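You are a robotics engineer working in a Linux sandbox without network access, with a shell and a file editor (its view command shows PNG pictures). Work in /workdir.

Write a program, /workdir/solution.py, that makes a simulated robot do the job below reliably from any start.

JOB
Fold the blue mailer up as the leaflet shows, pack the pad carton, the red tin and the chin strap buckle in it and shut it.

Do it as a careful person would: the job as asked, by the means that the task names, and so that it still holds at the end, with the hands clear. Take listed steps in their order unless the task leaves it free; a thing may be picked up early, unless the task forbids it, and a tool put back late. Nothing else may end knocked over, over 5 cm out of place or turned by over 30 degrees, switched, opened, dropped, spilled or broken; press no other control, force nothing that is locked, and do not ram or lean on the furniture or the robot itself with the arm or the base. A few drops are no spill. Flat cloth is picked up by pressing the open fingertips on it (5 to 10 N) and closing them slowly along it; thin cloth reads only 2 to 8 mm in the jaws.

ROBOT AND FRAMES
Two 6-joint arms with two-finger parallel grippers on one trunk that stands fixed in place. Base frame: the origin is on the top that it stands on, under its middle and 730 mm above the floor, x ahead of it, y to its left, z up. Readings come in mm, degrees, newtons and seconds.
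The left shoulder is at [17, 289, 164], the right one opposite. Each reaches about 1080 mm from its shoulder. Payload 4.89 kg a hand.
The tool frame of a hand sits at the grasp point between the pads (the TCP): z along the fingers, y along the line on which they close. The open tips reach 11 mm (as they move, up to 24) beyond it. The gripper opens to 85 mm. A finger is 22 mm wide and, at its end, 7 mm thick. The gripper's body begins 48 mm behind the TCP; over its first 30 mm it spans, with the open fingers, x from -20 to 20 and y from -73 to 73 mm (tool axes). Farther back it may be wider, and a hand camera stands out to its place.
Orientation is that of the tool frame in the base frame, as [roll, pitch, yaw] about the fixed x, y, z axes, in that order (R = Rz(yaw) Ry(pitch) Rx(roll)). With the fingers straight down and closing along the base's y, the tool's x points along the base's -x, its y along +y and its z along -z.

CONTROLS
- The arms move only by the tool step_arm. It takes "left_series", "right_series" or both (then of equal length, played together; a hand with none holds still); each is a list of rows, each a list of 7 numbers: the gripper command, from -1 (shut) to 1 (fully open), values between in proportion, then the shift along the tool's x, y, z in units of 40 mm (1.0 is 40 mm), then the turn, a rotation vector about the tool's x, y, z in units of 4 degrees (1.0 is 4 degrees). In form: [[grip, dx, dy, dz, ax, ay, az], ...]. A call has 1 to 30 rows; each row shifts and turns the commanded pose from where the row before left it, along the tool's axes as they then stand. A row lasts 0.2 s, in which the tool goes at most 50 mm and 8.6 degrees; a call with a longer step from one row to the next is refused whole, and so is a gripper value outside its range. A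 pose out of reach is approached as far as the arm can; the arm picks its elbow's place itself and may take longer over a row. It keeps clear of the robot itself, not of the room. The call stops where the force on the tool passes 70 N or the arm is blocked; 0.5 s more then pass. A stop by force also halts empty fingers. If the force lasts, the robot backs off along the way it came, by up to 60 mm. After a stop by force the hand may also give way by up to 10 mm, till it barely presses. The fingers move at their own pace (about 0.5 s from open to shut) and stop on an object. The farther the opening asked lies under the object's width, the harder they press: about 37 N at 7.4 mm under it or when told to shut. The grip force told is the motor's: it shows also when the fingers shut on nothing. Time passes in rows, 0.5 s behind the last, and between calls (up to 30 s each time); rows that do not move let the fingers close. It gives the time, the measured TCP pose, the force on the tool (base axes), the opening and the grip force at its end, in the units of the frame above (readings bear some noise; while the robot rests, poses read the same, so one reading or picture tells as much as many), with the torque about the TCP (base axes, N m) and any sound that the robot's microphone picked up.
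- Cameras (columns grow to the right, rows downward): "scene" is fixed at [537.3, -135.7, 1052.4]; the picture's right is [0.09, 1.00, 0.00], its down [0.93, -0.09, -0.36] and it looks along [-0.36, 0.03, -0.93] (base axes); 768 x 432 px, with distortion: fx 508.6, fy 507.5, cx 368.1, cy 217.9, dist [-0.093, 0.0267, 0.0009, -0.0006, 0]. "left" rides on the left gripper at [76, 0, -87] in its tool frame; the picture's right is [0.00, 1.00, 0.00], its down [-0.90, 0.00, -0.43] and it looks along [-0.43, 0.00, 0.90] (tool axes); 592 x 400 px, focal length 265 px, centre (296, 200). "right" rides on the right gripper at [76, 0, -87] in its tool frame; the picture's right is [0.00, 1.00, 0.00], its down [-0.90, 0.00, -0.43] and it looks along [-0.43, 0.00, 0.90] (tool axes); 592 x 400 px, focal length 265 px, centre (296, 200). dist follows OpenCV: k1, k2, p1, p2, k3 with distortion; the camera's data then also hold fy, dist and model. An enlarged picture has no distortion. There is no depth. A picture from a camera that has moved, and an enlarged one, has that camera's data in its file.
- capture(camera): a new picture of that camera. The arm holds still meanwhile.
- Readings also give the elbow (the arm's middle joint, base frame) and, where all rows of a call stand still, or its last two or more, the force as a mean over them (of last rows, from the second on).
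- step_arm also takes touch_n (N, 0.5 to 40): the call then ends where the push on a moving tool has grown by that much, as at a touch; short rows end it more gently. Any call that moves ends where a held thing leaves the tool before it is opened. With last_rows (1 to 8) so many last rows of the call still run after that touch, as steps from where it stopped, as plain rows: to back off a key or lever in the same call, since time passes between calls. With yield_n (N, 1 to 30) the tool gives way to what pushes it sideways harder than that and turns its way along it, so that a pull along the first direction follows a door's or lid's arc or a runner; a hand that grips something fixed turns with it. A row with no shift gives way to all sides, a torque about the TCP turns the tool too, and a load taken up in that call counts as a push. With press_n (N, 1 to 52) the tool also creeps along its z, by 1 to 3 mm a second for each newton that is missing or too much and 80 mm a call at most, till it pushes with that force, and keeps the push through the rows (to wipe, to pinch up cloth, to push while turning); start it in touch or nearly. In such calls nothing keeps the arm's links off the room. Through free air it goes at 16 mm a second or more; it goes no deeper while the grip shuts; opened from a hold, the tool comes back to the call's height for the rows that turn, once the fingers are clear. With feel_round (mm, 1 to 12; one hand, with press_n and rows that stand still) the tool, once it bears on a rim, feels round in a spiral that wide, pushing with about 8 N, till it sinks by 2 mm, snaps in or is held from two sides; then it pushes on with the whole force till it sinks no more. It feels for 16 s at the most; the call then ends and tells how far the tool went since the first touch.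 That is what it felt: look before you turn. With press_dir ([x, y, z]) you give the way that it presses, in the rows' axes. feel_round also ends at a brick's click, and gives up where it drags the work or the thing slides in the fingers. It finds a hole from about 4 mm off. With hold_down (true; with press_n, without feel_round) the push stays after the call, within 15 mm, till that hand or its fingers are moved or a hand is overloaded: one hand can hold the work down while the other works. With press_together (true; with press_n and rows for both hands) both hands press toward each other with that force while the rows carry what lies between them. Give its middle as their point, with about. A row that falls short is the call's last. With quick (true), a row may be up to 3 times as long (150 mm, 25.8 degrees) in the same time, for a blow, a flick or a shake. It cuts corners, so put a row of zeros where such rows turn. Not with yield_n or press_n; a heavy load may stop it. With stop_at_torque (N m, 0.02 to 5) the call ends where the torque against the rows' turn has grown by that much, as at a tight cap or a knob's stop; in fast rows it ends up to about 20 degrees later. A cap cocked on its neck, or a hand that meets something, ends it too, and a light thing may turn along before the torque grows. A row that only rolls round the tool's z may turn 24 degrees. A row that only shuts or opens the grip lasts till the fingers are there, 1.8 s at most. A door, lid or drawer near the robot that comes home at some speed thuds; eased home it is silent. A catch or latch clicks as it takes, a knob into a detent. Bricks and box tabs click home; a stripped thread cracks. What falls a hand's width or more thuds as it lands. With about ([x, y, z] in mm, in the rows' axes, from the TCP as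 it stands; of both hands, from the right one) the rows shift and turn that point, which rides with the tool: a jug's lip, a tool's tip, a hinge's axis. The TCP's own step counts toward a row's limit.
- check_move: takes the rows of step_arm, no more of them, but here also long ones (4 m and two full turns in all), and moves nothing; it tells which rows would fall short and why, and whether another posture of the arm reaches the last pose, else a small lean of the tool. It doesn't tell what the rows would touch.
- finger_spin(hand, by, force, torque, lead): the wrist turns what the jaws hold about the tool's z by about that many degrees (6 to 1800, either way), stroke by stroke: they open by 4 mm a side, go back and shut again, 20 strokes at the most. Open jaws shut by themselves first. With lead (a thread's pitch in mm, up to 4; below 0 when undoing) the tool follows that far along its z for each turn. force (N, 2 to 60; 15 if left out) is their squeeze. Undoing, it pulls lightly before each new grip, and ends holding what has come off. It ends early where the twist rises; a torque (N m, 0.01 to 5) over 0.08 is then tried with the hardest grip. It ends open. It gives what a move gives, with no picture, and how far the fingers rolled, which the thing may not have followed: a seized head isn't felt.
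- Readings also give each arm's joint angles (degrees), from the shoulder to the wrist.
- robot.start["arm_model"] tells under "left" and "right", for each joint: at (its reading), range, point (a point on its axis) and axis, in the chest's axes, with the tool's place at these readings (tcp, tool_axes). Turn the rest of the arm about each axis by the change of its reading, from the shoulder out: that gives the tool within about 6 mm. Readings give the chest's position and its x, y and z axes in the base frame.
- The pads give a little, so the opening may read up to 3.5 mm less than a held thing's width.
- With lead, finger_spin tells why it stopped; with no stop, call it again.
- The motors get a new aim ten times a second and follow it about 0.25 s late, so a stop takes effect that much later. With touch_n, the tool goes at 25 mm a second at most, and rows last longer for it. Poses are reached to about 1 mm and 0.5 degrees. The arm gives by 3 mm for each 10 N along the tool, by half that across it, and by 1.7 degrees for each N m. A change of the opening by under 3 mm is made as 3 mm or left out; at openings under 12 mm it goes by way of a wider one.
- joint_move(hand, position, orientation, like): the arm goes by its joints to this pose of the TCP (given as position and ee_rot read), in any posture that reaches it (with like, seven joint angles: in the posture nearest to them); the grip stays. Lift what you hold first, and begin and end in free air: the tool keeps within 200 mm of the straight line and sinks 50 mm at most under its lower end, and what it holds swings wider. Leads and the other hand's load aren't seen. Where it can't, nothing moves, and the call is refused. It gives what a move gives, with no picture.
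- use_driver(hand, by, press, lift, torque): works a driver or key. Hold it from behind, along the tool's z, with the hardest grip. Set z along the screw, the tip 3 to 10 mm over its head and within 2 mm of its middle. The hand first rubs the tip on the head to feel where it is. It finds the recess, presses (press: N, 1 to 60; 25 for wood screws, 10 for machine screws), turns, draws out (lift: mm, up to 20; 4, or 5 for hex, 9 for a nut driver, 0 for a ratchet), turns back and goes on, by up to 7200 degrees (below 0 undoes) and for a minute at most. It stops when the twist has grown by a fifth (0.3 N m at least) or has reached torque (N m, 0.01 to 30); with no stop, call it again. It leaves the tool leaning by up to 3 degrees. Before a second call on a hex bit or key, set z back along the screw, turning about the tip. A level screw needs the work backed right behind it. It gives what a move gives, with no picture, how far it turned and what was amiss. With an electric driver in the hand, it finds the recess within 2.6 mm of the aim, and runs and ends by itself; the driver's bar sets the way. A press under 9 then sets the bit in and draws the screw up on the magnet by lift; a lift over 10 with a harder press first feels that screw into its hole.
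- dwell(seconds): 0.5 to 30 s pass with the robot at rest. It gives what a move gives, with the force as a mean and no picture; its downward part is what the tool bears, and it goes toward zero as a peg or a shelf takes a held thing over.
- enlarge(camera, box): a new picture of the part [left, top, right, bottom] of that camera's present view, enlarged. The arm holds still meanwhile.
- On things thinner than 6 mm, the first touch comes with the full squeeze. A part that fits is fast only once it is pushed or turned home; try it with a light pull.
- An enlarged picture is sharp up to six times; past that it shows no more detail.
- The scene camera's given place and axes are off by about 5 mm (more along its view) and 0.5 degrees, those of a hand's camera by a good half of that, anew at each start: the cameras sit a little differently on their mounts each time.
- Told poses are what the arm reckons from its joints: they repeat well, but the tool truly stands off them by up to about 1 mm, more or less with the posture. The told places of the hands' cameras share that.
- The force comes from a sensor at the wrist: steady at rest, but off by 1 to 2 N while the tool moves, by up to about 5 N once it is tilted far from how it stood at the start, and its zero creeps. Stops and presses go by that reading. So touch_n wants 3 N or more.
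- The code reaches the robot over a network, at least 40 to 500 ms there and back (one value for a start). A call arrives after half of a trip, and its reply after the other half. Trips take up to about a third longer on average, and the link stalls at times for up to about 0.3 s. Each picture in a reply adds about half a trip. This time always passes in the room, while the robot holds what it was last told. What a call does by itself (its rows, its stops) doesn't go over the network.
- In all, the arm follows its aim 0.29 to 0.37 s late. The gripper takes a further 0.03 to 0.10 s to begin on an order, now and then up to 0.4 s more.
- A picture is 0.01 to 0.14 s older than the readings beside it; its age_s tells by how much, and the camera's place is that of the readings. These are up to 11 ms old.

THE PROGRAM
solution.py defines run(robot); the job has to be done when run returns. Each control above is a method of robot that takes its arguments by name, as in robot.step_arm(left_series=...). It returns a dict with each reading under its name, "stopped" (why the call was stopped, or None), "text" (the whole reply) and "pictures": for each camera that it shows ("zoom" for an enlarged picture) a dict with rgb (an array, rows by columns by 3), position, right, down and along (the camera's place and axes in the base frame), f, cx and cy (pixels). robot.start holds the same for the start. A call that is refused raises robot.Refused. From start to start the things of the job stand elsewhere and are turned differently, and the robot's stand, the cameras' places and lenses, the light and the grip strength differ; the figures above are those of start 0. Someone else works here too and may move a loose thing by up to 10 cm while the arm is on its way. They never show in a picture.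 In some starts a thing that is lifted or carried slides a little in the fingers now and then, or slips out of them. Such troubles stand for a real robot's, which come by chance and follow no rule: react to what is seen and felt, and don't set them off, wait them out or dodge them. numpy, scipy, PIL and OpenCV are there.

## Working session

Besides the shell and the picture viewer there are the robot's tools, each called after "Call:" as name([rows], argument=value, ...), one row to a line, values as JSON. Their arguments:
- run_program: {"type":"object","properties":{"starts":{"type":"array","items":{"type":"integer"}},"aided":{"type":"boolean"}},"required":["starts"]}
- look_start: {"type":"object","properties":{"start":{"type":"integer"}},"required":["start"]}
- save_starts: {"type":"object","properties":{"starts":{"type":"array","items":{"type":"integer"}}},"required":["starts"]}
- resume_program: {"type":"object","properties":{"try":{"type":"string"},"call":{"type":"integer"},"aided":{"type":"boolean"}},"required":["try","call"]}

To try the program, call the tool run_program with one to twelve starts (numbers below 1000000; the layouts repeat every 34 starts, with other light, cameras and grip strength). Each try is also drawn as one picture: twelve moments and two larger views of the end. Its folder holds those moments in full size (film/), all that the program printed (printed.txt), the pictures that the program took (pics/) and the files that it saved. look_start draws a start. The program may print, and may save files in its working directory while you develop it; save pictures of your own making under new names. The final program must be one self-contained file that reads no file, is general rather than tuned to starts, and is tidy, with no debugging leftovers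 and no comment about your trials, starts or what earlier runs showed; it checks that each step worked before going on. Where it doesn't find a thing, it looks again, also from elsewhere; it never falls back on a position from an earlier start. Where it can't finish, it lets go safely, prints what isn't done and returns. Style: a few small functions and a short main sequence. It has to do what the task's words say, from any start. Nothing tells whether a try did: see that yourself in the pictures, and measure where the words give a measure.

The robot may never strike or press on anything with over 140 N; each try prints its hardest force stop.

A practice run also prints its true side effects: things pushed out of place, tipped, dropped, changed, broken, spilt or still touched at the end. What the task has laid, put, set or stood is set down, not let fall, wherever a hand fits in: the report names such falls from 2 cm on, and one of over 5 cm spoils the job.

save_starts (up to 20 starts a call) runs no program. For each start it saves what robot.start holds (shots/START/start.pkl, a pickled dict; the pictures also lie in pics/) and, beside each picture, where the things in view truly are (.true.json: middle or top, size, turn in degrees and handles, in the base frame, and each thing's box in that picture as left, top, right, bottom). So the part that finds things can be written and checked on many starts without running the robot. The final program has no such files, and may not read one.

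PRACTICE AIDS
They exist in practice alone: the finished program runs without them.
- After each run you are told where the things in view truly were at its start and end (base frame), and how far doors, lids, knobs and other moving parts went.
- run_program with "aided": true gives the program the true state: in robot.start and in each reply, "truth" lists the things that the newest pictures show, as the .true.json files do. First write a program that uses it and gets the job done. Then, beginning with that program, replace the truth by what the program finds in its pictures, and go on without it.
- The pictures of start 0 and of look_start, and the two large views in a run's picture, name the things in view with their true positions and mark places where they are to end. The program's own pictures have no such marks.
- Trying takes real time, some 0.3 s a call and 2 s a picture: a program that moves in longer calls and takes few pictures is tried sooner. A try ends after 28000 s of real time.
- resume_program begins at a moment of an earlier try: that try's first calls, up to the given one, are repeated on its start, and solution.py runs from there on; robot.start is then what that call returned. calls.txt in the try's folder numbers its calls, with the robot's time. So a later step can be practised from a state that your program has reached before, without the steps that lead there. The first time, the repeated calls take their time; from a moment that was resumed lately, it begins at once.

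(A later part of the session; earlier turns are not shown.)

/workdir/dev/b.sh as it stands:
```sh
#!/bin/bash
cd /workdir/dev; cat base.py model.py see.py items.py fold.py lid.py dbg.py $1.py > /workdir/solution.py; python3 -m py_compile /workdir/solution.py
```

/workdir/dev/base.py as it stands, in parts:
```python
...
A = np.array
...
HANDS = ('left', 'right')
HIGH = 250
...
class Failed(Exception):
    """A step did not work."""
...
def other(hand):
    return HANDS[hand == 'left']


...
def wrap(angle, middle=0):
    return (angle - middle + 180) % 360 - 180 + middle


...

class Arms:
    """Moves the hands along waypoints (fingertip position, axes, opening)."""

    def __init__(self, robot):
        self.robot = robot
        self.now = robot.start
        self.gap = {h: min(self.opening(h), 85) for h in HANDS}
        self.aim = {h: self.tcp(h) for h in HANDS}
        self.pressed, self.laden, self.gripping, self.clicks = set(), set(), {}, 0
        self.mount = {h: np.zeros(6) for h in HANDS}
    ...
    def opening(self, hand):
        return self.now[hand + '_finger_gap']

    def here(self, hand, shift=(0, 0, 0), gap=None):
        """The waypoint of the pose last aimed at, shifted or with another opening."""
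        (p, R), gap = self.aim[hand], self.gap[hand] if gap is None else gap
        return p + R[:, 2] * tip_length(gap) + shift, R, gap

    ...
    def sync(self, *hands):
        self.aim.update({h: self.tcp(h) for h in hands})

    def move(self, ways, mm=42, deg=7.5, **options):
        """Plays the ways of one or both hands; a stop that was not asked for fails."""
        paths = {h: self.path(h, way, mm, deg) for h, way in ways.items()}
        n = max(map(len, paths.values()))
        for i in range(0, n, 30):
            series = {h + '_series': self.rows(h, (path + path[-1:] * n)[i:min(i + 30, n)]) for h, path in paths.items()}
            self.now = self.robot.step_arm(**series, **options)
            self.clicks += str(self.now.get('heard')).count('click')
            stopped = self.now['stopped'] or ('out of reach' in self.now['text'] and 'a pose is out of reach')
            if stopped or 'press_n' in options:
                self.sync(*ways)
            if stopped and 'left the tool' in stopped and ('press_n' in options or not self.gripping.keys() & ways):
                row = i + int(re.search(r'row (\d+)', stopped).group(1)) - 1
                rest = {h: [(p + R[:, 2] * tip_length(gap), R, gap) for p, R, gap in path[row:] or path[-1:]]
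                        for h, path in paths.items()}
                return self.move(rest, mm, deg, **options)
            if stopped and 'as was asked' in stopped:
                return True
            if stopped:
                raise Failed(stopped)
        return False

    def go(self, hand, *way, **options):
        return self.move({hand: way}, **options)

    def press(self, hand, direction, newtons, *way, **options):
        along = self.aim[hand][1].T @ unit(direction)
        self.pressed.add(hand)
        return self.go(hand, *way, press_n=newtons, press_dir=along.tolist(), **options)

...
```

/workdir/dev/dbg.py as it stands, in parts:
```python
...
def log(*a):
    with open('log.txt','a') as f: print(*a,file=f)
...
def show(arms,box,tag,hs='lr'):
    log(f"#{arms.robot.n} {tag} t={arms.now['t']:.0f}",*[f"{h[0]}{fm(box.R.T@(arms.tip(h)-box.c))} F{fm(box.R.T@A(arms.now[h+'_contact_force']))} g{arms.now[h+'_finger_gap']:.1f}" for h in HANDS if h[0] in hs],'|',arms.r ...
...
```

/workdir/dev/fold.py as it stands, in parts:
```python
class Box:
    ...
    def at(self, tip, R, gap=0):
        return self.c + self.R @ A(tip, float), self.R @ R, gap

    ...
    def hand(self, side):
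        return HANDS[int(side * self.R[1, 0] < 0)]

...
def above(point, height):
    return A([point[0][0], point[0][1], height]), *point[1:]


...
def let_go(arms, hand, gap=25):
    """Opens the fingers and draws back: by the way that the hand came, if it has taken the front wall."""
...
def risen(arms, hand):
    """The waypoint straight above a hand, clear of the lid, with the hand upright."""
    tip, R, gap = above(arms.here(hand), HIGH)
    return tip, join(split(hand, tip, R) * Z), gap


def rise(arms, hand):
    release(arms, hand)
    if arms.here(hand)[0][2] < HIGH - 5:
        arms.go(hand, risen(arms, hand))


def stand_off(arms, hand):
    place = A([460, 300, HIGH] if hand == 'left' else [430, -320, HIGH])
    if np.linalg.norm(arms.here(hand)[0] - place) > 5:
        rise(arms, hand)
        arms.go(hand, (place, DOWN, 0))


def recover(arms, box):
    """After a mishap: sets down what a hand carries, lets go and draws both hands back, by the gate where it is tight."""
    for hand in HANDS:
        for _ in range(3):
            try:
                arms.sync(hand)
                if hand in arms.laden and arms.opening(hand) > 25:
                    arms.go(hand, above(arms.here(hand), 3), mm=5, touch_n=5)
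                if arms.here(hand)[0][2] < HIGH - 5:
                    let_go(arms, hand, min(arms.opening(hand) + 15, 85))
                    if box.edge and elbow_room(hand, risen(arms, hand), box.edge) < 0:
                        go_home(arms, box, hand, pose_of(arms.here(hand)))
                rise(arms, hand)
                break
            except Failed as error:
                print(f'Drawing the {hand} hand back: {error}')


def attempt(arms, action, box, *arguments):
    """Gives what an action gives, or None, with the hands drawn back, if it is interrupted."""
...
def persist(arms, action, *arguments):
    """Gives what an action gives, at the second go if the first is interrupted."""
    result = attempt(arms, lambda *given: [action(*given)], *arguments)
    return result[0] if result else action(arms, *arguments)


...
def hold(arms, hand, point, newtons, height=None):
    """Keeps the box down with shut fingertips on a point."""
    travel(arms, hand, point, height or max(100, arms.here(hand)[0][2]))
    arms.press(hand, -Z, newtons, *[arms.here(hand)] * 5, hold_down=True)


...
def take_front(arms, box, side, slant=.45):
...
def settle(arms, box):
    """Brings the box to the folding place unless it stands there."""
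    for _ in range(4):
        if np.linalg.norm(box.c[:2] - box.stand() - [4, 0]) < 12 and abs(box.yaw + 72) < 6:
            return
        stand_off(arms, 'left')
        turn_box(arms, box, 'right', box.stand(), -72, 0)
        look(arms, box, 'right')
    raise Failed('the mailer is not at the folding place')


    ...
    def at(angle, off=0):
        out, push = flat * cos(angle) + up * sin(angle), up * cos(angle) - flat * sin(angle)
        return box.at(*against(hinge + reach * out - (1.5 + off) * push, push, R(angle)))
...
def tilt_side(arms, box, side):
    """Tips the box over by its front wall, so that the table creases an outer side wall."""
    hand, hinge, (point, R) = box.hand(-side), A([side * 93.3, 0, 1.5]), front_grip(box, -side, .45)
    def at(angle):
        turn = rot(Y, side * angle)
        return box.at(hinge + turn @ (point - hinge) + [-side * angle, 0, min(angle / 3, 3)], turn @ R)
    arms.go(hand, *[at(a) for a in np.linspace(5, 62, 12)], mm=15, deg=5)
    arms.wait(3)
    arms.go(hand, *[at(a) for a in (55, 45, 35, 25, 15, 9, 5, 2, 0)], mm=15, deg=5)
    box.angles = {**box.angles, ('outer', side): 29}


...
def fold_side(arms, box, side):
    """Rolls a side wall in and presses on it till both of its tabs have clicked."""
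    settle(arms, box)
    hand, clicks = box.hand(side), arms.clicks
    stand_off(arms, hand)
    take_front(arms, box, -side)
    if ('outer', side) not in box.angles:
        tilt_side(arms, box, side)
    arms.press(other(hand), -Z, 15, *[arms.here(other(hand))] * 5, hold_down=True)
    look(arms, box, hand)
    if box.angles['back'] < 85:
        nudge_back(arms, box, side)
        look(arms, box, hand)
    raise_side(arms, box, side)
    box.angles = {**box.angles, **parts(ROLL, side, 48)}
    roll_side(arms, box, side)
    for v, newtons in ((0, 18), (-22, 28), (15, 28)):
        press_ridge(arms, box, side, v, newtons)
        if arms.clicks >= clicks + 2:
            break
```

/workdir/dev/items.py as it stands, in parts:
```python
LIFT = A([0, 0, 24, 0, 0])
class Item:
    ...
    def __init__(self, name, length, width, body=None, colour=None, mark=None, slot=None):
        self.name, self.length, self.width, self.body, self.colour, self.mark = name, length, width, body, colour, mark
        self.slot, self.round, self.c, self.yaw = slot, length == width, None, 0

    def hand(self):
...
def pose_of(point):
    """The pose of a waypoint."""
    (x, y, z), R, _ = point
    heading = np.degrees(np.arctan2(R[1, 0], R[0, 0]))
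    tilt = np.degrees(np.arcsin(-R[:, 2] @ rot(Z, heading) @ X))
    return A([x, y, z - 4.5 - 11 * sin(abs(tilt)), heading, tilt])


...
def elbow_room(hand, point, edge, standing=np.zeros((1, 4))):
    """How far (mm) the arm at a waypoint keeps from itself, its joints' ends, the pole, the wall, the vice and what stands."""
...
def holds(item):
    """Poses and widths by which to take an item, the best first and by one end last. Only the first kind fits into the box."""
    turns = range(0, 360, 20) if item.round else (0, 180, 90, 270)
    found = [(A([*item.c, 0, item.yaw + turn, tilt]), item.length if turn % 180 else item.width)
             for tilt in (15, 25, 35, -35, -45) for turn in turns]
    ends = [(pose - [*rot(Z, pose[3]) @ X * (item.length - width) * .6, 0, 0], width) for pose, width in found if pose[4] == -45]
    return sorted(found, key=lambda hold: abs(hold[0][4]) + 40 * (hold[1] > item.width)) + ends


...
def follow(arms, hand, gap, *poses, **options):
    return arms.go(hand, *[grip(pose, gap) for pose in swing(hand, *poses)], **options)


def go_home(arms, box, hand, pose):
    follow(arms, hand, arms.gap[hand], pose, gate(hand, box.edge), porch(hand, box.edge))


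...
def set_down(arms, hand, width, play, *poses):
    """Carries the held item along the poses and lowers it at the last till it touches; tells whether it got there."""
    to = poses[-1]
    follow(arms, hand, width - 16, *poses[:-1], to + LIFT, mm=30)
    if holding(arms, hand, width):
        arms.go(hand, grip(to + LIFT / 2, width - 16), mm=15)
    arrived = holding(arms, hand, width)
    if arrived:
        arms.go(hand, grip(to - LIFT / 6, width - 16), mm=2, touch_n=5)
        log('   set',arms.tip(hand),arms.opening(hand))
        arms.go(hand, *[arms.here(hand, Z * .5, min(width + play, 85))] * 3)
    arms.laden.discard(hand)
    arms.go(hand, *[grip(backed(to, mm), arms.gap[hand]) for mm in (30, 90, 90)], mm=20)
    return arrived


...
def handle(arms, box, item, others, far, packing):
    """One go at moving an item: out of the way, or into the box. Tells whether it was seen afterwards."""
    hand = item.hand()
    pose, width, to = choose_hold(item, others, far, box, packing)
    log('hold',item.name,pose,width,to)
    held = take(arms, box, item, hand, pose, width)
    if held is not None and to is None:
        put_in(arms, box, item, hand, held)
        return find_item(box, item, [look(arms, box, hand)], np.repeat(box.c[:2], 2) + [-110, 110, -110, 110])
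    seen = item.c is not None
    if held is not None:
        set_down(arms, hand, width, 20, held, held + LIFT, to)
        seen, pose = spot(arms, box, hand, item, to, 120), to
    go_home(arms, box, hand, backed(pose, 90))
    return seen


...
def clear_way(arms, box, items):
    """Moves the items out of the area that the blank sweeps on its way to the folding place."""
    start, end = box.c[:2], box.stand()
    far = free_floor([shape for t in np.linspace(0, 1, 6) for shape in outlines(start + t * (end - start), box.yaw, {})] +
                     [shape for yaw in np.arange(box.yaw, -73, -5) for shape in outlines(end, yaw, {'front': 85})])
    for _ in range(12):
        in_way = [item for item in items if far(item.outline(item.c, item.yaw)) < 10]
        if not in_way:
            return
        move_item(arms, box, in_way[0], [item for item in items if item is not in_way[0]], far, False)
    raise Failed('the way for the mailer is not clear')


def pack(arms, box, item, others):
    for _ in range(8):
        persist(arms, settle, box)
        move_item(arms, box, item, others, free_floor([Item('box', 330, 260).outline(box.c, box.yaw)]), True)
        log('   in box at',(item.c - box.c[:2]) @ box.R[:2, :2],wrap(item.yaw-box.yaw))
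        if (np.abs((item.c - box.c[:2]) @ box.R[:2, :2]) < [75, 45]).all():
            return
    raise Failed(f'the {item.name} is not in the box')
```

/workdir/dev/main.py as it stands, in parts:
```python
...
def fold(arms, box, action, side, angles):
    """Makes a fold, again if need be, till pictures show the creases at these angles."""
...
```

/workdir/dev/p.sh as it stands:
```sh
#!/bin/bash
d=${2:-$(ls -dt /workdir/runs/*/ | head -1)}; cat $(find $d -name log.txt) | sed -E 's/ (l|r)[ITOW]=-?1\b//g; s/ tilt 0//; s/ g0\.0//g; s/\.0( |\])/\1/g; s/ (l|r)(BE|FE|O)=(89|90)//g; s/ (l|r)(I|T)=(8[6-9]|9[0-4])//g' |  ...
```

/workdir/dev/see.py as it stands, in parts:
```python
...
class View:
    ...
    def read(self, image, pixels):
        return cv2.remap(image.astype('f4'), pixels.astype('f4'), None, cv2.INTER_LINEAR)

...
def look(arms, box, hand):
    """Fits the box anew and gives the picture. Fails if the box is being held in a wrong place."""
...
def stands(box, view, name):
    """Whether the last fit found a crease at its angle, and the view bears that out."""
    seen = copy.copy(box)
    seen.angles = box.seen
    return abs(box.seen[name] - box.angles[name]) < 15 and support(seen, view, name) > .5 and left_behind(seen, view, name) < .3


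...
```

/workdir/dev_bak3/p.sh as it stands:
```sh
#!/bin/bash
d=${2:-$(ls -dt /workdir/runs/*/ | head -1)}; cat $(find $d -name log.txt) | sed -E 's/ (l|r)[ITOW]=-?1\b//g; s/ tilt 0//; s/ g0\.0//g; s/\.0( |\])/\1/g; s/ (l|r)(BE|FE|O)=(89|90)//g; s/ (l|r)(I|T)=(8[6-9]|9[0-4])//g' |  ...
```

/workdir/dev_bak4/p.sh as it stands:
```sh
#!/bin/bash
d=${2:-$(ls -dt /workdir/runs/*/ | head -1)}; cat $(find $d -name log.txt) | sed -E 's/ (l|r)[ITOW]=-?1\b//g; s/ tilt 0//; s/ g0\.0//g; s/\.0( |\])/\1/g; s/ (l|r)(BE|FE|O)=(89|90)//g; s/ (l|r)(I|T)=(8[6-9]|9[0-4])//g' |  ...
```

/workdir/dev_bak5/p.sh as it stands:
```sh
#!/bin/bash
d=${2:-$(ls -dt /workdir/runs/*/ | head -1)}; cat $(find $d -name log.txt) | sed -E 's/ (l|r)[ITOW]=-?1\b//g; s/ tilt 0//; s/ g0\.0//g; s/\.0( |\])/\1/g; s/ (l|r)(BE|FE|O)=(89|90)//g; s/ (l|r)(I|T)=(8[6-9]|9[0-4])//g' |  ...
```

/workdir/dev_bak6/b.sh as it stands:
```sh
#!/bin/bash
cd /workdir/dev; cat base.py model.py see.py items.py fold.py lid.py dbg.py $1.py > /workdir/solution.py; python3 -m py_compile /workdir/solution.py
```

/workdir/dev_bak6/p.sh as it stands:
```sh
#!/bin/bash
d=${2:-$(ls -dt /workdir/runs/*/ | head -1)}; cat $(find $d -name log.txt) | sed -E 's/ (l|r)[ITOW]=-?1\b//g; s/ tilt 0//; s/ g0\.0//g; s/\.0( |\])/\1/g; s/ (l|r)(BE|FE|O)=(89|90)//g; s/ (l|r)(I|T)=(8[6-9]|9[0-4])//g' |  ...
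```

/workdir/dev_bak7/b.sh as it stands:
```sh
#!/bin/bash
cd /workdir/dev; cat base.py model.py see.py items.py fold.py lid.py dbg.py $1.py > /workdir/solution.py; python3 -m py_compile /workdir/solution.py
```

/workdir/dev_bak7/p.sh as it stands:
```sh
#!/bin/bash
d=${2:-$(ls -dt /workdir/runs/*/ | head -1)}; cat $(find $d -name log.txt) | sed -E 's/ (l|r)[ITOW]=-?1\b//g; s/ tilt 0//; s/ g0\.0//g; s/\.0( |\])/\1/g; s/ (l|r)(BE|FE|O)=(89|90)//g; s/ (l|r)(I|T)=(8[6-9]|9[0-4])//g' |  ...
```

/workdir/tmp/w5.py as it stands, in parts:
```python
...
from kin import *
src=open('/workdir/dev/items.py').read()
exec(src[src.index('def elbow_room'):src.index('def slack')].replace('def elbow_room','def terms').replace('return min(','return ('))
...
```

```bash
cd /workdir && dev/p.sh 330 runs/064_start235 | grep -nE "NOTE|STOP|PRINT|hold|MOVED|find" | tail -50; grep -n "" runs/064_start235/calls.txt | sed -n '295,330p' | cut -c1-200
```

```text
74:  MOVED 263 pad carton [326.0, -304.0, 14] -48 -> [331.0, -84.0, 42] 18 0
75:  MOVED 264 pad carton [331.0, -84.0, 42] 18 -> [331.0, -84.0, 30] 18 0
76:  MOVED 265 pad carton [331.0, -84.0, 30] 18 -> [331.0, -84.0, 14] 18 0
79:  MOVED 270 pad carton [331.0, -84.0, 12] 18 -> [340.0, -112.0, 12] 19 0
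81:  find pad carton 0.74 [ 343.2 -110.7] 19.0
84:hold red tin [247 260   0  20  15] 44 None
85:  find red tin 0.82 [247 260] 0
87:  MOVED 284 red tin [248.0, 259.0, 13] -153 -> [259.0, 110.0, 129] 2 0
88:  MOVED 285 red tin [259.0, 110.0, 129] 2 -> [343.0, -30.0, 42] 25 0
89:  MOVED 286 red tin [343.0, -30.0, 42] 25 -> [343.0, -30.0, 29] 25 0
90:  MOVED 287 red tin [343.0, -30.0, 29] 25 -> [343.0, -30.0, 13] 25 0
93:  MOVED 292 red tin [343.0, -30.0, 12] 25 -> [336.0, -3.0, 12] 21 0
95:  find red tin 0.75 [338.2  -2.7] 0
98:hold chin strap buckle [ 83. 180.   0. 244.  15.] 37 None
99:  find chin strap buckle 0.72 [ 84. 181.] 62.5
100:  MOVED 301 chin strap buckle [84.0, 182.0, 8] -116 -> [53.0, 225.0, 8] -117 0
101:  MOVED 302 chin strap buckle [53.0, 225.0, 8] -117 -> [31.0, 257.0, 8] -117 0
104:hold chin strap buckle [ 84.  181.    0.  242.5  15. ] 37 None
105:  find chin strap buckle 0.39 [ 32. 255.] 50.5
107:hold chin strap buckle [ 32.  255.    0.  140.5 -45. ] 67 [223.  140.    0.   80.5 -45. ]
108:  find chin strap buckle 0.71 [ 30. 257.] 61.0
109:  NOTE 316 left hand out of reach, approached as far as the arm can: row 4 (row 4: the arm would meet the robot's body; short by 5 mm and 0 degrees)
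110:PRINT Interrupted: a pose is out of reach
112:  find chin strap buckle 0.7 [ 31 255] 61.0
114:hold chin strap buckle [ 31. 255.   0. 241.  15.] 37 [223. 140.   0. 241.  15.]
115:  find chin strap buckle 0.71 [ 29 255] 61.0
116:  NOTE 346 left hand out of reach, approached as far as the arm can: row 6 (row 6: the arm would meet the robot's body; short by 3 mm and 0 degrees)
117:PRINT Interrupted: a pose is out of reach
119:  find chin strap buckle 0.7 [ 31 255] 61.0
121:hold chin strap buckle [ 31. 255.   0. 241.  15.] 37 [223. 140.   0. 241.  15.]
122:  find chin strap buckle 0.71 [ 29 254] 61.0
123:  NOTE 376 left hand out of reach, approached as far as the arm can: row 6 (row 6: the arm would meet the robot's body; short by 5 mm and 0 degrees)
124:PRINT Interrupted: a pose is out of reach
126:  find chin strap buckle 0.69 [ 31 255] 61.0
128:hold chin strap buckle [ 31. 255.   0. 241.  15.] 37 [223. 140.   0. 241.  15.]
129:  find chin strap buckle 0.71 [ 29 254] 61.0
130:  NOTE 406 left hand out of reach, approached as far as the arm can: row 7 (row 7: the arm would meet the robot's body; short by 5 mm and 0 degrees)
131:PRINT Interrupted: a pose is out of reach
133:  find chin strap buckle 0.69 [ 31 255] 61.0
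135:hold chin strap buckle [ 31. 255.   0. 241.  15.] 37 [223. 140.   0. 241.  15.]
136:  find chin strap buckle 0.71 [ 29 254] 61.0
137:  NOTE 436 left hand out of reach, approached as far as the arm can: row 7 (row 7: the arm would meet the robot's body; short by 5 mm and 0 degrees)
138:PRINT Interrupted: a pose is out of reach
140:  find chin strap buckle 0.69 [ 31 255] 59.5
142:hold chin strap buckle [ 31.  255.    0.  239.5  15. ] 37 [223.  140.    0.  239.5  15. ]
143:  find chin strap buckle 0.72 [ 29 255] 62.5
144:  NOTE 466 left hand out of reach, approached as far as the arm can: row 6 (row 6: the arm would meet the robot's body; short by 4 mm and 0 degrees)
145:PRINT Interrupted: a pose is out of reach
147:  find chin strap buckle 0.68 [ 31 254] 61.0
149:PRINT Stopped: the chin strap buckle is not in the box. Not done: packing the chin strap buckle, folding a wing, folding the tuck, folding a wing, shutting the lid
295:295 683.0 s step_arm
296:296 683.0 s capture
297:297 685.7 s step_arm
298:298 687.0 s step_arm
299:299 690.6 s step_arm
300:300 690.7 s capture
301:301 692.4 s step_arm
302:302 694.5 s step_arm
303:303 695.8 s step_arm
304:304 698.1 s step_arm
305:305 701.6 s step_arm
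306:306 703.9 s step_arm
307:307 705.1 s step_arm
308:308 708.9 s step_arm
309:309 708.9 s capture
310:310 712.6 s step_arm
311:311 714.9 s step_arm
312:312 716.2 s step_arm
313:313 720.5 s step_arm
314:314 720.6 s capture
315:315 722.3 s step_arm
316:316 723.8 s step_arm
317:317 725.9 s step_arm
318:318 730.0 s step_arm
319:319 731.2 s step_arm
320:320 733.5 s step_arm
321:321 735.6 s step_arm
322:322 735.7 s capture
323:323 738.5 s step_arm
324:324 742.0 s step_arm
325:325 742.0 s capture
326:326 745.6 s step_arm
327:327 745.7 s capture
328:328 749.1 s step_arm
329:329 749.1 s capture
330:330 752.3 s step_arm
```

```bash
cd /workdir && dev/p.sh 330 runs/064_start236 | grep -nE -B6 -A14 "STOP" | cut -c1-300 | head -80
```

```text
40-#186 ridge t=540 r[91.2 1.6 65.5] F[-0.9 -1.1 18.4] | M[324 -62 2] -73 F=86 lBE=85 lFE=85 lid=-1
41-#194 CHECK r t=556 mv 2.1 0.91/192 err [0.3 -1.3] 0.5 front=88:43/45 back=88:61/73 o=90:16/19 | M[323 -62 2] -73 B=88 lid=-1
42-== rolling the left wall in
43-#198 gripped t=567 r[27.4 -57.1 35.7] F[-0.9 -0.6 1.9] g3 | M[324 -62 2] -72 B=88 F=88 lBE=85 lFE=85 lid=-1
44-  MOVED 199 blue mailer [324.0, -62.0, 2] -72 -> [328.0, -75.0, 69] -72 44
45-  MOVED 201 blue mailer [328.0, -75.0, 70] -72 -> [325.0, -65.0, 2] -72 1
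46:  STOP 201 stopped in row 15 (right hand): the force on the tool passed its limit at 70 N (the readings are from after the stop); the commanded pose is
47-PRINT Interrupted: stopped in row 15 (right hand): the force on the tool passed its limit at 70 N (the readings are from after the stop); the commanded pose is now the measured one
48-#206 CHECK l t=592 mv 5.8 0.77/125 err [0.2 0.5] -0.2 front=90:31/33 back=90:46/52 lid=-2:41/47 o=90:1/20 | M[322 -68 2] -73 B=89 F=90 lBE=84 lFE=84 lO=19
49-#208 CHECK l t=595 mv 5.3 0.69/129 err [-0.1 0.9] -0.2 front=90:26/28 back=90:47/60 lid=-1:43/54 o=90:0/21 | M[322 -68 2] -73 B=89 F=90 lBE=84 lFE=84
50-#210 LOOK l t=597 mv 5.6 0.79/210 err [-0 0.5] -0.2 | M[322 -68 2] -73 B=89 F=90 lBE=84 lFE=84 lO=19
51-#215 gripped t=611 r[27.7 -57.2 34.6] F[-0.4 -0.9 2] g3 | M[322 -67 3] -73 tilt 1 B=89 F=90 lBE=84 lFE=84
52-  MOVED 216 blue mailer [322.0, -67.0, 3] -73 -> [325.0, -76.0, 89] -73 62
53-  MOVED 218 blue mailer [325.0, -76.0, 89] -73 -> [323.0, -68.0, 3] -73 1
54-#221 LOOK l t=630 mv 1.7 0.81/216 err [0.4 -0] -0.1 | M[323 -68 3] -73 tilt 1 B=89 F=90 lFE=84
55:  STOP 229 stopped in row 6 (left hand): the held thing left the tool; the commanded pose is now the measured one
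56:  STOP 231 stopped in row 1 (left hand): the held thing left the tool; the commanded pose is now the measured one
57-  HEARD 231 click, click
58-#232 pinched t=665 l[-92.6 -0.4 16.1] F[10.6 -1.3 -0.3] g9.6 | M[323 -65 2] -73 B=89 F=88 lI=99 lT=81
59-#233 rolled t=668 l[-92.4 0.6 11.8] F[1.1 -5.6 37.6] g9.6 | M[323 -65 2] -73 B=89 F=88 lI=96 lT=84
60-#238 ridge t=678 l[-91.2 1.6 65.5] F[-3.2 1 19] | M[324 -67 2] -73 F=88
61-#246 CHECK l t=696 mv 1.1 0.78/120 err [-0.1 -0.3] -0.1 front=90:32/32 back=90:31/50 lid=-2:31/45 o=90:15/20 | M[323 -67 2] -73 B=89 lid=-1
62-== packing the pad carton
63-hold pad carton [ 213. -364.    0.   46.   25.] 48 [ 303. -320.    0.   46.   25.]
64-  find pad carton 0.8 [ 216 -365] 44.5
65-#255 gripped 28.5 t=721 r[253.2 -188.3 9.7] F[1.9 -1 -0.4] g46.6 | M[323 -67 2] -73 B=89 F=89
66-  MOVED 256 pad carton [218.0, -363.0, 13] -136 -> [305.0, -318.0, 37] -134 1
67-  MOVED 257 pad carton [305.0, -318.0, 37] -134 -> [305.0, -318.0, 25] -134 1
68-  MOVED 258 pad carton [305.0, -318.0, 25] -134 -> [304.0, -319.0, 9] -134 1
69-   set [ 303.1 -319.8    6.2] 46.6
70-  find pad carton 0.78 [ 304. -320.] 46.0
```

```bash
cd /workdir && cp -r dev dev_bak8 && python3 - <<'E'
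import re
def sub(f,a,b):
    s=open(f).read(); assert s.count(a)==1,(f,a,s.count(a)); open(f,'w').write(s.replace(a,b))
sub('dev/base.py',"""            stopped = self.now['stopped'] or ('out of reach' in self.now['text'] and 'a pose is out of reach')
""","""            stopped = self.now['stopped'] or (falls_short(self.now['text']) and 'a pose is out of reach')
""")
sub('dev/base.py',"""class Arms:
""",'''def falls_short(reply):
    """Whether a reply tells of a pose that was missed by more than a little."""
    misses = A(re.findall(r'short by ([\\d.]+) mm and ([\\d.]+) deg', reply), float)
    return 'out of reach' in reply and not (len(misses) and (misses <= [8, 3]).all())


class Arms:
''')
sub('dev/fold.py',"""    for hand in HANDS:
        for _ in range(3):
            try:
                arms.sync(hand)
                if hand in arms.laden and arms.opening(hand) > 25:
                    arms.go(hand, above(arms.here(hand), 3), mm=5, touch_n=5)
                if arms.here(hand)[0][2] < HIGH - 5:
                    let_go(arms, hand, min(arms.opening(hand) + 15, 85))
                    if box.edge and elbow_room(hand, risen(arms, hand), box.edge) < 0:
                        go_home(arms, box, hand, pose_of(arms.here(hand)))
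                rise(arms, hand)
                break
""","""    for hand in sorted(HANDS, key=lambda hand: hand in arms.pressed):
        for _ in range(3):
            try:
                withdraw(arms, box, hand)
                break
""")
sub('dev/fold.py','''def recover(arms, box):
    """After a mishap: sets down what a hand carries, lets go and draws both hands back, by the gate where it is tight."""
''','''def withdraw(arms, box, hand):
    """Sets down what a hand carries, lets go and rises: sideways from under the lid, by the gate where it is tight."""
    arms.sync(hand)
    if hand in arms.laden and arms.opening(hand) > 25:
        arms.go(hand, above(arms.here(hand), 3), mm=5, touch_n=5)
    tip, R, _ = arms.here(hand)
    if R[2, 2] > 0:
        arms.go(hand, arms.here(hand, box.R @ X * (260 - (tip - box.c) @ box.R @ X)))
    elif tip[2] < HIGH - 5:
        let_go(arms, hand, min(arms.opening(hand) + 15, 85))
        if box.edge and elbow_room(hand, risen(arms, hand), box.edge) < 0:
            go_home(arms, box, hand, pose_of(arms.here(hand)))
    rise(arms, hand)


def recover(arms, box):
    """After a mishap: draws both hands back, the one that holds the box down last."""
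''')
sub('dev/fold.py',"""    arms.go(hand, *[at(a) for a in (55, 45, 35, 25, 15, 9, 5, 2, 0)], mm=15, deg=5)
    box.angles = {**box.angles, ('outer', side): 29}
""","""    arms.go(hand, *[at(a) for a in (55, 45, 35, 25, 15)], mm=15, deg=5)
    arms.go(hand, *[at(a) for a in (9, 5, 2, 0)], mm=15, deg=5, touch_n=20); show(arms,box,'tilted back',hand[0])
    box.angles = {**box.angles, ('outer', side): 29}
""")
sub('dev/fold.py',"""    hand, clicks = box.hand(side), arms.clicks
    stand_off(arms, hand)
    take_front(arms, box, -side)
    if ('outer', side) not in box.angles:
        tilt_side(arms, box, side)
    arms.press(other(hand), -Z, 15, *[arms.here(other(hand))] * 5, hold_down=True)
    look(arms, box, hand)
""","""    hand, clicks, flat = box.hand(side), arms.clicks, ('outer', side) not in box.angles
    stand_off(arms, hand)
    take_front(arms, box, -side)
    if flat:
        tilt_side(arms, box, side)
    arms.press(other(hand), -Z, 15, *[arms.here(other(hand))] * 5, hold_down=True)
    view = look(arms, box, hand)
    log('  outer seen',box.seen['outer',side],stands(box, view, ('outer', side)))
    if flat and not (box.seen['outer', side] > 22 and stands(box, view, ('outer', side))):
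        del box.angles['outer', side]
        raise Failed('the side wall has not creased')
""")
sub('dev/items.py',"""        self.slot, self.round, self.c, self.yaw = slot, length == width, None, 0
""","""        self.slot, self.round, self.c, self.yaw, self.tried = slot, length == width, None, 0, []
""")
sub('dev/items.py','''    """Poses and widths by which to take an item, the best first and by one end last. Only the first kind fits into the box."""''',
'''    """Poses and widths by which to take an item, the best first and by one end last, without those that failed twice."""''')
sub('dev/items.py',"""    return sorted(found, key=lambda hold: abs(hold[0][4]) + 40 * (hold[1] > item.width)) + ends
""","""    found = sorted(found, key=lambda hold: abs(hold[0][4]) + 40 * (hold[1] > item.width)) + ends
    return [(pose, width) for pose, width in found if sum(np.abs(wrap(pose - old)).max() < 8 for old in item.tried) < 2]
""")
sub('dev/items.py',"""    log('hold',item.name,pose,width,to)
""","""    item.tried.append(pose)
    log('hold',item.name,pose,width,to)
""")
sub('dev/items.py',"""    follow(arms, hand, width - 16, *poses[:-1], to + LIFT, mm=30)
""","""    follow(arms, hand, width - 16, *poses[:-1], to + LIFT, mm=30)
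    arms.sync(hand)
""")
sub('dev/items.py',"""    for _ in range(8):
        persist(arms, settle, box)""","""    for _ in range(12):
        persist(arms, settle, box)""")
sub('dev/main.py',"""    for _ in range(3):
        attempt(arms, action, box, side)""","""    for _ in range(4):
        attempt(arms, action, box, side)""")
E
grep -rh "out of reach" runs/*/ --include=log.txt | sed -E 's/^ *NOTE [0-9]+ //' | sed -E 's/[0-9]+/N/g' | sort | uniq -c | sort -rn | head -20; cat dev/e15.py dev/e14.py dev/e13.py
```

```text
     17 left hand out of reach, approached as far as the arm can: row N (row N: the arm would meet the robot's body; short by N.N mm and N.N degrees)
     10 PRINT Interrupted: a pose is out of reach
      6 PRINT Drawing the left hand back: a pose is out of reach
      5 FAILED a pose is out of reach
      4 right hand out of reach, approached as far as the arm can: row N (row N: the arm would meet the robot's body; short by N.N mm and N.N degrees)
      4 right hand out of reach, approached as far as the arm can: row N (row N: joint N at its end (N is at the shoulder); short by N.N mm and N.N degrees)
      3 PRINT Interrupted: the chin strap buckle is out of reach
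      2 left hand out of reach, approached as far as the arm can: row N (row N: the arm would meet the other arm; short by N.N mm and N.N degrees)
      1 right hand out of reach, approached as far as the arm can: row N (row N: joint N, N at its end (N is at the shoulder); short by N.N mm and N.N degrees)
      1 PRINT Stopped: a pose is out of reach. Not done: packing the chin strap buckle, folding a wing, folding the tuck, folding a wing, shutting the lid

def fold(*a):
    raise Failed('harness end')
_move=Arms.move
def move(self,ways,*a,**k):
    try:
        return _move(self,ways,*a,**k)
    finally:
        for h in ways: log('   mv',self.robot.n,h[0],f"t={self.now['t']:.0f}",self.tip(h),A(self.now[h+'_ee_rot']),'F',A(self.now[h+'_contact_force']),'q',A(self.now[h+'_joint angles']),'el',A(self.now[h+'_elbow']),'g',self.opening(h))
Arms.move=move
def run(robot):
    arms,box=resumed(robot); hand='right'; arms.pressed.add('left')
    def at(angle, u=-40, off=0):
        foot, up, inward = wall(1, angle)
        R = tool(-wall(1, min(angle - 47, 50))[1] - .55 * X, X)
        return box.at(*against(foot + u * X + np.interp(angle, [0, 50], [62, 45]) * up - (1.5 + off) * inward, inward, R))
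    overfold(arms, hand, at, 45, 162, 65, 25); state(arms,box,hand,'B','F','lid','lBE','rBE')
    arms.go(hand, at(65, -40, 40), at(90, 220, 70))
    box.angles={'front': 84, **pair('front ear', -9)}
    folded(arms,box,'right',{'back': 87, **pair('back ear', -14)})
    for side in (1,-1): fold(arms,box,fold_ears, side, {'front': 77, 'back': 79, **parts(EARS, side, 84)})
    fold(arms,box,fold_side, 1, {'front': 88, 'back': 88, **parts(EARS + ROLL, 1, 90)})
    fold(arms,box,fold_side, -1, {'front': 90, 'back': 90, 'lid': -1, **parts(EARS + ROLL, -1, 90)})
def run(robot):
    robot=Spy(robot); arms=Arms(robot); box=Box(); box.place((0,0),-72); true_frame(arms,box); box.edge=400 if box.c[0]>300 else 350
    hand=min(HANDS,key=lambda h:-arms.tip(h)[2]); side=box.side(hand); arms.gap={h:0 for h in HANDS}; arms.gap[hand]=85
    go=arms.go
    def slow(h,*way,**k):
        last=None
        for w in way:
            r=go(h,w,**k)
            t=box.R.T@(arms.tip(h)-box.c); P={short(p['name']):p['now'] for p in robot.last if 'now' in p and p['name'].startswith('blue')}; s='lr'[side>0]
            log(robot.n,fm(t),'F',fm(box.R.T@A(arms.now[h+'_contact_force'])),'g',arms.opening(h),*[f'{k}={P.get(k,-99):.0f}' for k in('B','F',s+'FE',s+'BE',s+'O',s+'T',s+'I')])
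        return r
    arms.go=lambda h,*w,**k:(go if 'press_n' in k else slow)(h,*w,**k)
    raise_side(arms,box,side)
    roll_side(arms,box,side)
```

```bash
cd /workdir && dev/b.sh main && python3 dev/dry.py 4 2>&1 | tail -5
```

```text
start 4 t 914 calls 362
   left room -18 run:1411>find_things:1368>survey:399
   left vice 1 run:1411>find_things:1368>survey:399
   arms 22 run:1411>fold_side:1191>tilt_side:1130
```

Call:
run_program(starts=[208,221,235,236,242,255,269,270,260,261,271,240], aided=true)

```text
start 208: the program ran to its end; ended at 947 s after 386 calls; force stops 0; side effects: none; picture: runs/066_start208/film.png
truly, at the start (base frame, mm): blue mailer middle [232.0, 57.0, 2.0], turned 78.0 degrees; pad carton middle [59.0, -234.0, 9.0], turned -86.0 degrees; blue mailer inside top [228.0, 58.0, 3.0], turned 78.0 degrees; red tin middle [330.0, 318.0, 9.0], turned 106.0 degrees; chin strap buckle middle [129.0, 293.0, 8.0], turned -42.0 degrees; vice screw bar middle [430.0, 478.0, 216.0], turned to -0.0 degrees (shut 0.0, open 200.0); vice jaw middle [430.0, 552.0, 240.0], slid to -0.0 (shut 0.0, open 80.0); blue mailer front wall middle [318.0, 39.0, 2.0], turned to 0.0 degrees (shut 90.0, open 0.0); blue mailer left front ear middle [293.0, -73.0, 2.0], turned to -0.0 degrees (shut 90.0, open 0.0); blue mailer right front ear middle [340.0, 152.0, 2.0], turned to -0.0 degrees (shut 90.0, open 0.0); blue mailer right inner wall middle [272.0, 247.0, 2.0], turned to 0.0 degrees (shut 90.0, open 0.0); blue mailer right wall top middle [265.0, 214.0, 2.0], turned to 0.0 degrees (shut 90.0, open 0.0); blue mailer right outer wall middle [258.0, 179.0, 2.0], turned to -0.0 degrees (shut 90.0, open 0.0); blue mailer left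 outer wall middle [206.0, -65.0, 2.0], turned to -0.0 degrees (shut 90.0, open 0.0); blue mailer left wall top middle [199.0, -99.0, 2.0], turned to 0.0 degrees (shut 90.0, open 0.0); blue mailer left inner wall middle [192.0, -133.0, 2.0], turned to 0.0 degrees (shut 90.0, open 0.0)
truly, at the end (base frame, mm): blue mailer middle [309.0, -51.0, 2.0], turned -76.0 degrees; pad carton middle [318.0, -102.0, 12.0], turned 18.0 degrees; blue mailer inside top [312.0, -50.0, 3.0], turned -76.0 degrees; red tin middle [318.0, 8.0, 12.0], turned 55.0 degrees; chin strap buckle middle [298.0, -41.0, 11.0], turned 14.0 degrees; vice screw bar middle [430.0, 478.0, 216.0], turned to -0.0 degrees (shut 0.0, open 200.0); vice jaw middle [430.0, 552.0, 240.0], slid to -0.0 (shut 0.0, open 80.0); blue mailer right wall top middle [330.0, -138.0, 65.0], turned to 88.2 degrees (shut 90.0, open 0.0); blue mailer right outer wall middle [331.0, -142.0, 33.0], turned to 89.6 degrees (shut 90.0, open 0.0); blue mailer right lid wing middle [329.0, -130.0, 39.0], turned to 91.5 degrees (shut 90.0, open 0.0); blue mailer right inner wall middle [329.0, -135.0, 34.0], turned to 91.2 degrees (shut 90.0, open 0.0); blue mailer right front ear middle [299.0, -146.0, 32.0], turned to 89.5 degrees (shut 90.0, open 0.0); blue mailer lid middle [309.0, -51.0, 62.0], turned to 91.4 degrees (shut 90.0, open 0.0); blue mailer back wall middle [363.0, -38.0, 33.0], turned to 90.9 degrees (shut 90.0, open 0.0); blue mailer left wall top middle [287.0, 37.0, 65.0], turned to 89.2 degrees (shut 90.0, open 0.0); blue mailer tuck flap middle [256.0, -63.0, 32.0], turned to 88.1 degrees (shut 90.0, open 0.0)
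truly, parts that move: vice screw bar turns from 0 (shut) to 200 (open) degrees: -0 at the start, -0 to -0 on the way, -0 at the end; vice jaw slides from 0 (shut) to 80 (open) mm: -0 at the start, -0 to -0 on the way, -0 at the end; blue mailer front wall turns from 90 (shut) to 0 (open) degrees: 0 at the start, 0 to 146.4 on the way, 89.4 at the end; blue mailer left front ear turns from 90 (shut) to 0 (open) degrees: -0 at the start, -27.6 to 144.8 on the way, 89.5 at the end; blue mailer right front ear turns from 90 (shut) to 0 (open) degrees: -0 at the start, -27.6 to 145.2 on the way, 89.5 at the end; blue mailer right inner wall turns from 90 (shut) to 0 (open) degrees: 0 at the start, 0 to 106.8 on the way, 91.2 at the end; blue mailer right wall top turns from 90 (shut) to 0 (open) degrees: 0 at the start, 0 to 98.8 on the way, 88.2 at the end; blue mailer right outer wall turns from 90 (shut) to 0 (open) degrees: -0 at the start, -0 to 90.4 on the way, 89.6 at the end
The mailer is folded, packed and shut.

start 221: the program ran to its end; ended at 1147 s after 464 calls; force stops 0; side effects: none; picture: runs/066_start221/film.png
truly, at the start (base frame, mm): blue mailer middle [258.0, -18.0, 2.0], turned 94.0 degrees; pad carton middle [251.0, -311.0, 9.0], turned 13.0 degrees; blue mailer inside top [254.0, -19.0, 3.0], turned 94.0 degrees; red tin middle [336.0, 247.0, 9.0], turned 89.0 degrees; chin strap buckle middle [177.0, 287.0, 8.0], turned 32.0 degrees; vice screw bar middle [430.0, 478.0, 216.0], turned to -0.0 degrees (shut 0.0, open 200.0); vice jaw middle [430.0, 553.0, 240.0], slid to -0.0 (shut 0.0, open 80.0); blue mailer left front ear middle [353.0, -127.0, 2.0], turned to -0.0 degrees (shut 90.0, open 0.0); sanding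 block middle [760.0, 678.0, 185.0], turned -6.0 degrees; blue mailer front wall middle [346.0, -12.0, 2.0], turned to 0.0 degrees (shut 90.0, open 0.0); blue mailer left outer wall middle [267.0, -143.0, 2.0], turned to -0.0 degrees (shut 90.0, open 0.0); blue mailer left wall top middle [269.0, -178.0, 2.0], turned to 0.0 degrees (shut 90.0, open 0.0); blue mailer left inner wall middle [272.0, -212.0, 2.0], turned to 0.0 degrees (shut 90.0, open 0.0)
truly, at the end (base frame, mm): blue mailer middle [308.0, -50.0, 2.0], turned -76.0 degrees; pad carton middle [321.0, -101.0, 12.0], turned -162.0 degrees; blue mailer inside top [312.0, -49.0, 3.0], turned -76.0 degrees; red tin middle [316.0, 9.0, 12.0], turned -56.0 degrees; chin strap buckle middle [300.0, -41.0, 11.0], turned -164.0 degrees; vice jaw middle [430.0, 553.0, 240.0], slid to -0.0 (shut 0.0, open 80.0); blue mailer right wall top middle [331.0, -138.0, 65.0], turned to 86.0 degrees (shut 90.0, open 0.0); blue mailer right outer wall middle [331.0, -141.0, 33.0], turned to 89.6 degrees (shut 90.0, open 0.0); blue mailer right lid wing middle [329.0, -129.0, 39.0], turned to 92.2 degrees (shut 90.0, open 0.0); blue mailer right inner wall middle [330.0, -134.0, 34.0], turned to 93.3 degrees (shut 90.0, open 0.0); blue mailer right front ear middle [300.0, -146.0, 32.0], turned to 89.5 degrees (shut 90.0, open 0.0); blue mailer lid middle [309.0, -50.0, 62.0], turned to 91.4 degrees (shut 90.0, open 0.0); blue mailer back wall middle [363.0, -37.0, 33.0], turned to 90.9 degrees (shut 90.0, open 0.0); blue mailer left wall top middle [286.0, 37.0, 65.0], turned to 87.8 degrees (shut 90.0, open 0.0); blue mailer tuck flap middle [256.0, -64.0, 32.0], turned to 88.1 degrees (shut 90.0, open 0.0); blue mailer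 front wall middle [253.0, -64.0, 33.0], turned to 89.3 degrees (shut 90.0, open 0.0)
truly, parts that move: vice screw bar turns from 0 (shut) to 200 (open) degrees: -0 at the start, -0 to -0 on the way, -0 at the end; vice jaw slides from 0 (shut) to 80 (open) mm: -0 at the start, -0 to -0 on the way, -0 at the end; blue mailer left front ear turns from 90 (shut) to 0 (open) degrees: -0 at the start, -24.8 to 146 on the way, 89.5 at the end; blue mailer front wall turns from 90 (shut) to 0 (open) degrees: 0 at the start, 0 to 145.4 on the way, 89.3 at the end; blue mailer left outer wall turns from 90 (shut) to 0 (open) degrees: -0 at the start, -0 to 90.4 on the way, 89.6 at the end; blue mailer left wall top turns from 90 (shut) to 0 (open) degrees: 0 at the start, -0.7 to 99.4 on the way, 87.8 at the end; blue mailer left inner wall turns from 90 (shut) to 0 (open) degrees: 0 at the start, 0 to 109.2 on the way, 91.5 at the end; blue mailer right front ear turns from 90 (shut) to 0 (open) degrees: -0 at the start, -24.8 to 145.2 on the way, 89.5 at the end
The mailer is folded, packed and shut.

start 235: the program ran to its end; ended at 950 s after 414 calls; force stops 0; side effects: none; picture: runs/066_start235/film.png
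truly, at the start (base frame, mm): blue mailer middle [280.0, -154.0, 2.0], turned 71.0 degrees; pad carton middle [280.0, -492.0, 9.0], turned -48.0 degrees; blue mailer inside top [276.0, -152.0, 3.0], turned 71.0 degrees; red tin middle [316.0, 119.0, 9.0], turned 178.0 degrees; chin strap buckle middle [149.0, 129.0, 8.0], turned -116.0 degrees; blue mailer left front ear middle [323.0, -291.0, 2.0], turned to -0.0 degrees (shut 90.0, open 0.0); blue mailer right front ear middle [399.0, -74.0, 2.0], turned to -0.0 degrees (shut 90.0, open 0.0); blue mailer right outer wall middle [321.0, -36.0, 2.0], turned to -0.0 degrees (shut 90.0, open 0.0); blue mailer right wall top middle [333.0, -3.0, 2.0], turned to 0.0 degrees (shut 90.0, open 0.0); blue mailer left inner wall middle [215.0, -337.0, 2.0], turned to 0.0 degrees (shut 90.0, open 0.0); blue mailer right inner wall middle [344.0, 30.0, 2.0], turned to 0.0 degrees (shut 90.0, open 0.0); blue mailer left wall top middle [227.0, -304.0, 2.0], turned to 0.0 degrees (shut 90.0, open 0.0); blue mailer left outer wall middle [238.0, -272.0, 2.0], turned to -0.0 degrees (shut 90.0, open 0.0); blue mailer front wall middle [362.0, -183.0, 2.0], turned to 0.0 degrees (shut 90.0, open 0.0); blue mailer right back ear middle [236.0, -16.0, 2.0], turned to 0.0 degrees (shut 90.0, open 0.0); blue mailer back wall middle [196.0, -124.0, 2.0], turned to -0.0 degrees (shut 90.0, open 0.0)
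truly, at the end (base frame, mm): blue mailer middle [309.0, -51.0, 2.0], turned -76.0 degrees; pad carton middle [318.0, -103.0, 12.0], turned 16.0 degrees; blue mailer inside top [313.0, -50.0, 3.0], turned -76.0 degrees; red tin middle [317.0, 9.0, 12.0], turned 18.0 degrees; chin strap buckle middle [301.0, -42.0, 11.0], turned -166.0 degrees; blue mailer right wall top middle [331.0, -139.0, 65.0], turned to 87.3 degrees (shut 90.0, open 0.0); blue mailer right outer wall middle [331.0, -142.0, 33.0], turned to 89.6 degrees (shut 90.0, open 0.0); blue mailer right lid wing middle [330.0, -130.0, 39.0], turned to 90.9 degrees (shut 90.0, open 0.0); blue mailer right inner wall middle [330.0, -135.0, 34.0], turned to 92.0 degrees (shut 90.0, open 0.0); blue mailer right front ear middle [300.0, -146.0, 32.0], turned to 89.5 degrees (shut 90.0, open 0.0); blue mailer lid middle [309.0, -51.0, 62.0], turned to 91.4 degrees (shut 90.0, open 0.0); blue mailer back wall middle [363.0, -38.0, 33.0], turned to 90.9 degrees (shut 90.0, open 0.0); blue mailer left wall top middle [287.0, 36.0, 65.0], turned to 88.4 degrees (shut 90.0, open 0.0); blue mailer tuck flap middle [257.0, -64.0, 32.0], turned to 88.1 degrees (shut 90.0, open 0.0); blue mailer front wall middle [254.0, -65.0, 33.0], turned to 89.3 degrees (shut 90.0, open 0.0); blue mailer left outer wall middle [286.0, 39.0, 33.0], turned to 89.6 degrees (shut 90.0, open 0.0)
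truly, parts that move: blue mailer left front ear turns from 90 (shut) to 0 (open) degrees: -0 at the start, -27.9 to 145.2 on the way, 89.5 at the end; blue mailer right front ear turns from 90 (shut) to 0 (open) degrees: -0 at the start, -27.9 to 145.2 on the way, 89.5 at the end; blue mailer right outer wall turns from 90 (shut) to 0 (open) degrees: -0 at the start, -0 to 90.4 on the way, 89.6 at the end; blue mailer right wall top turns from 90 (shut) to 0 (open) degrees: 0 at the start, 0 to 98.4 on the way, 87.3 at the end; blue mailer left inner wall turns from 90 (shut) to 0 (open) degrees: 0 at the start, 0 to 108.6 on the way, 91 at the end; blue mailer right inner wall turns from 90 (shut) to 0 (open) degrees: 0 at the start, 0 to 110.2 on the way, 92 at the end; blue mailer left wall top turns from 90 (shut) to 0 (open) degrees: 0 at the start, -0.7 to 99.5 on the way, 88.4 at the end; blue mailer left outer wall turns from 90 (shut) to 0 (open) degrees: -0 at the start, -0.1 to 90.4 on the way, 89.6 at the end
The mailer is folded, packed and shut.

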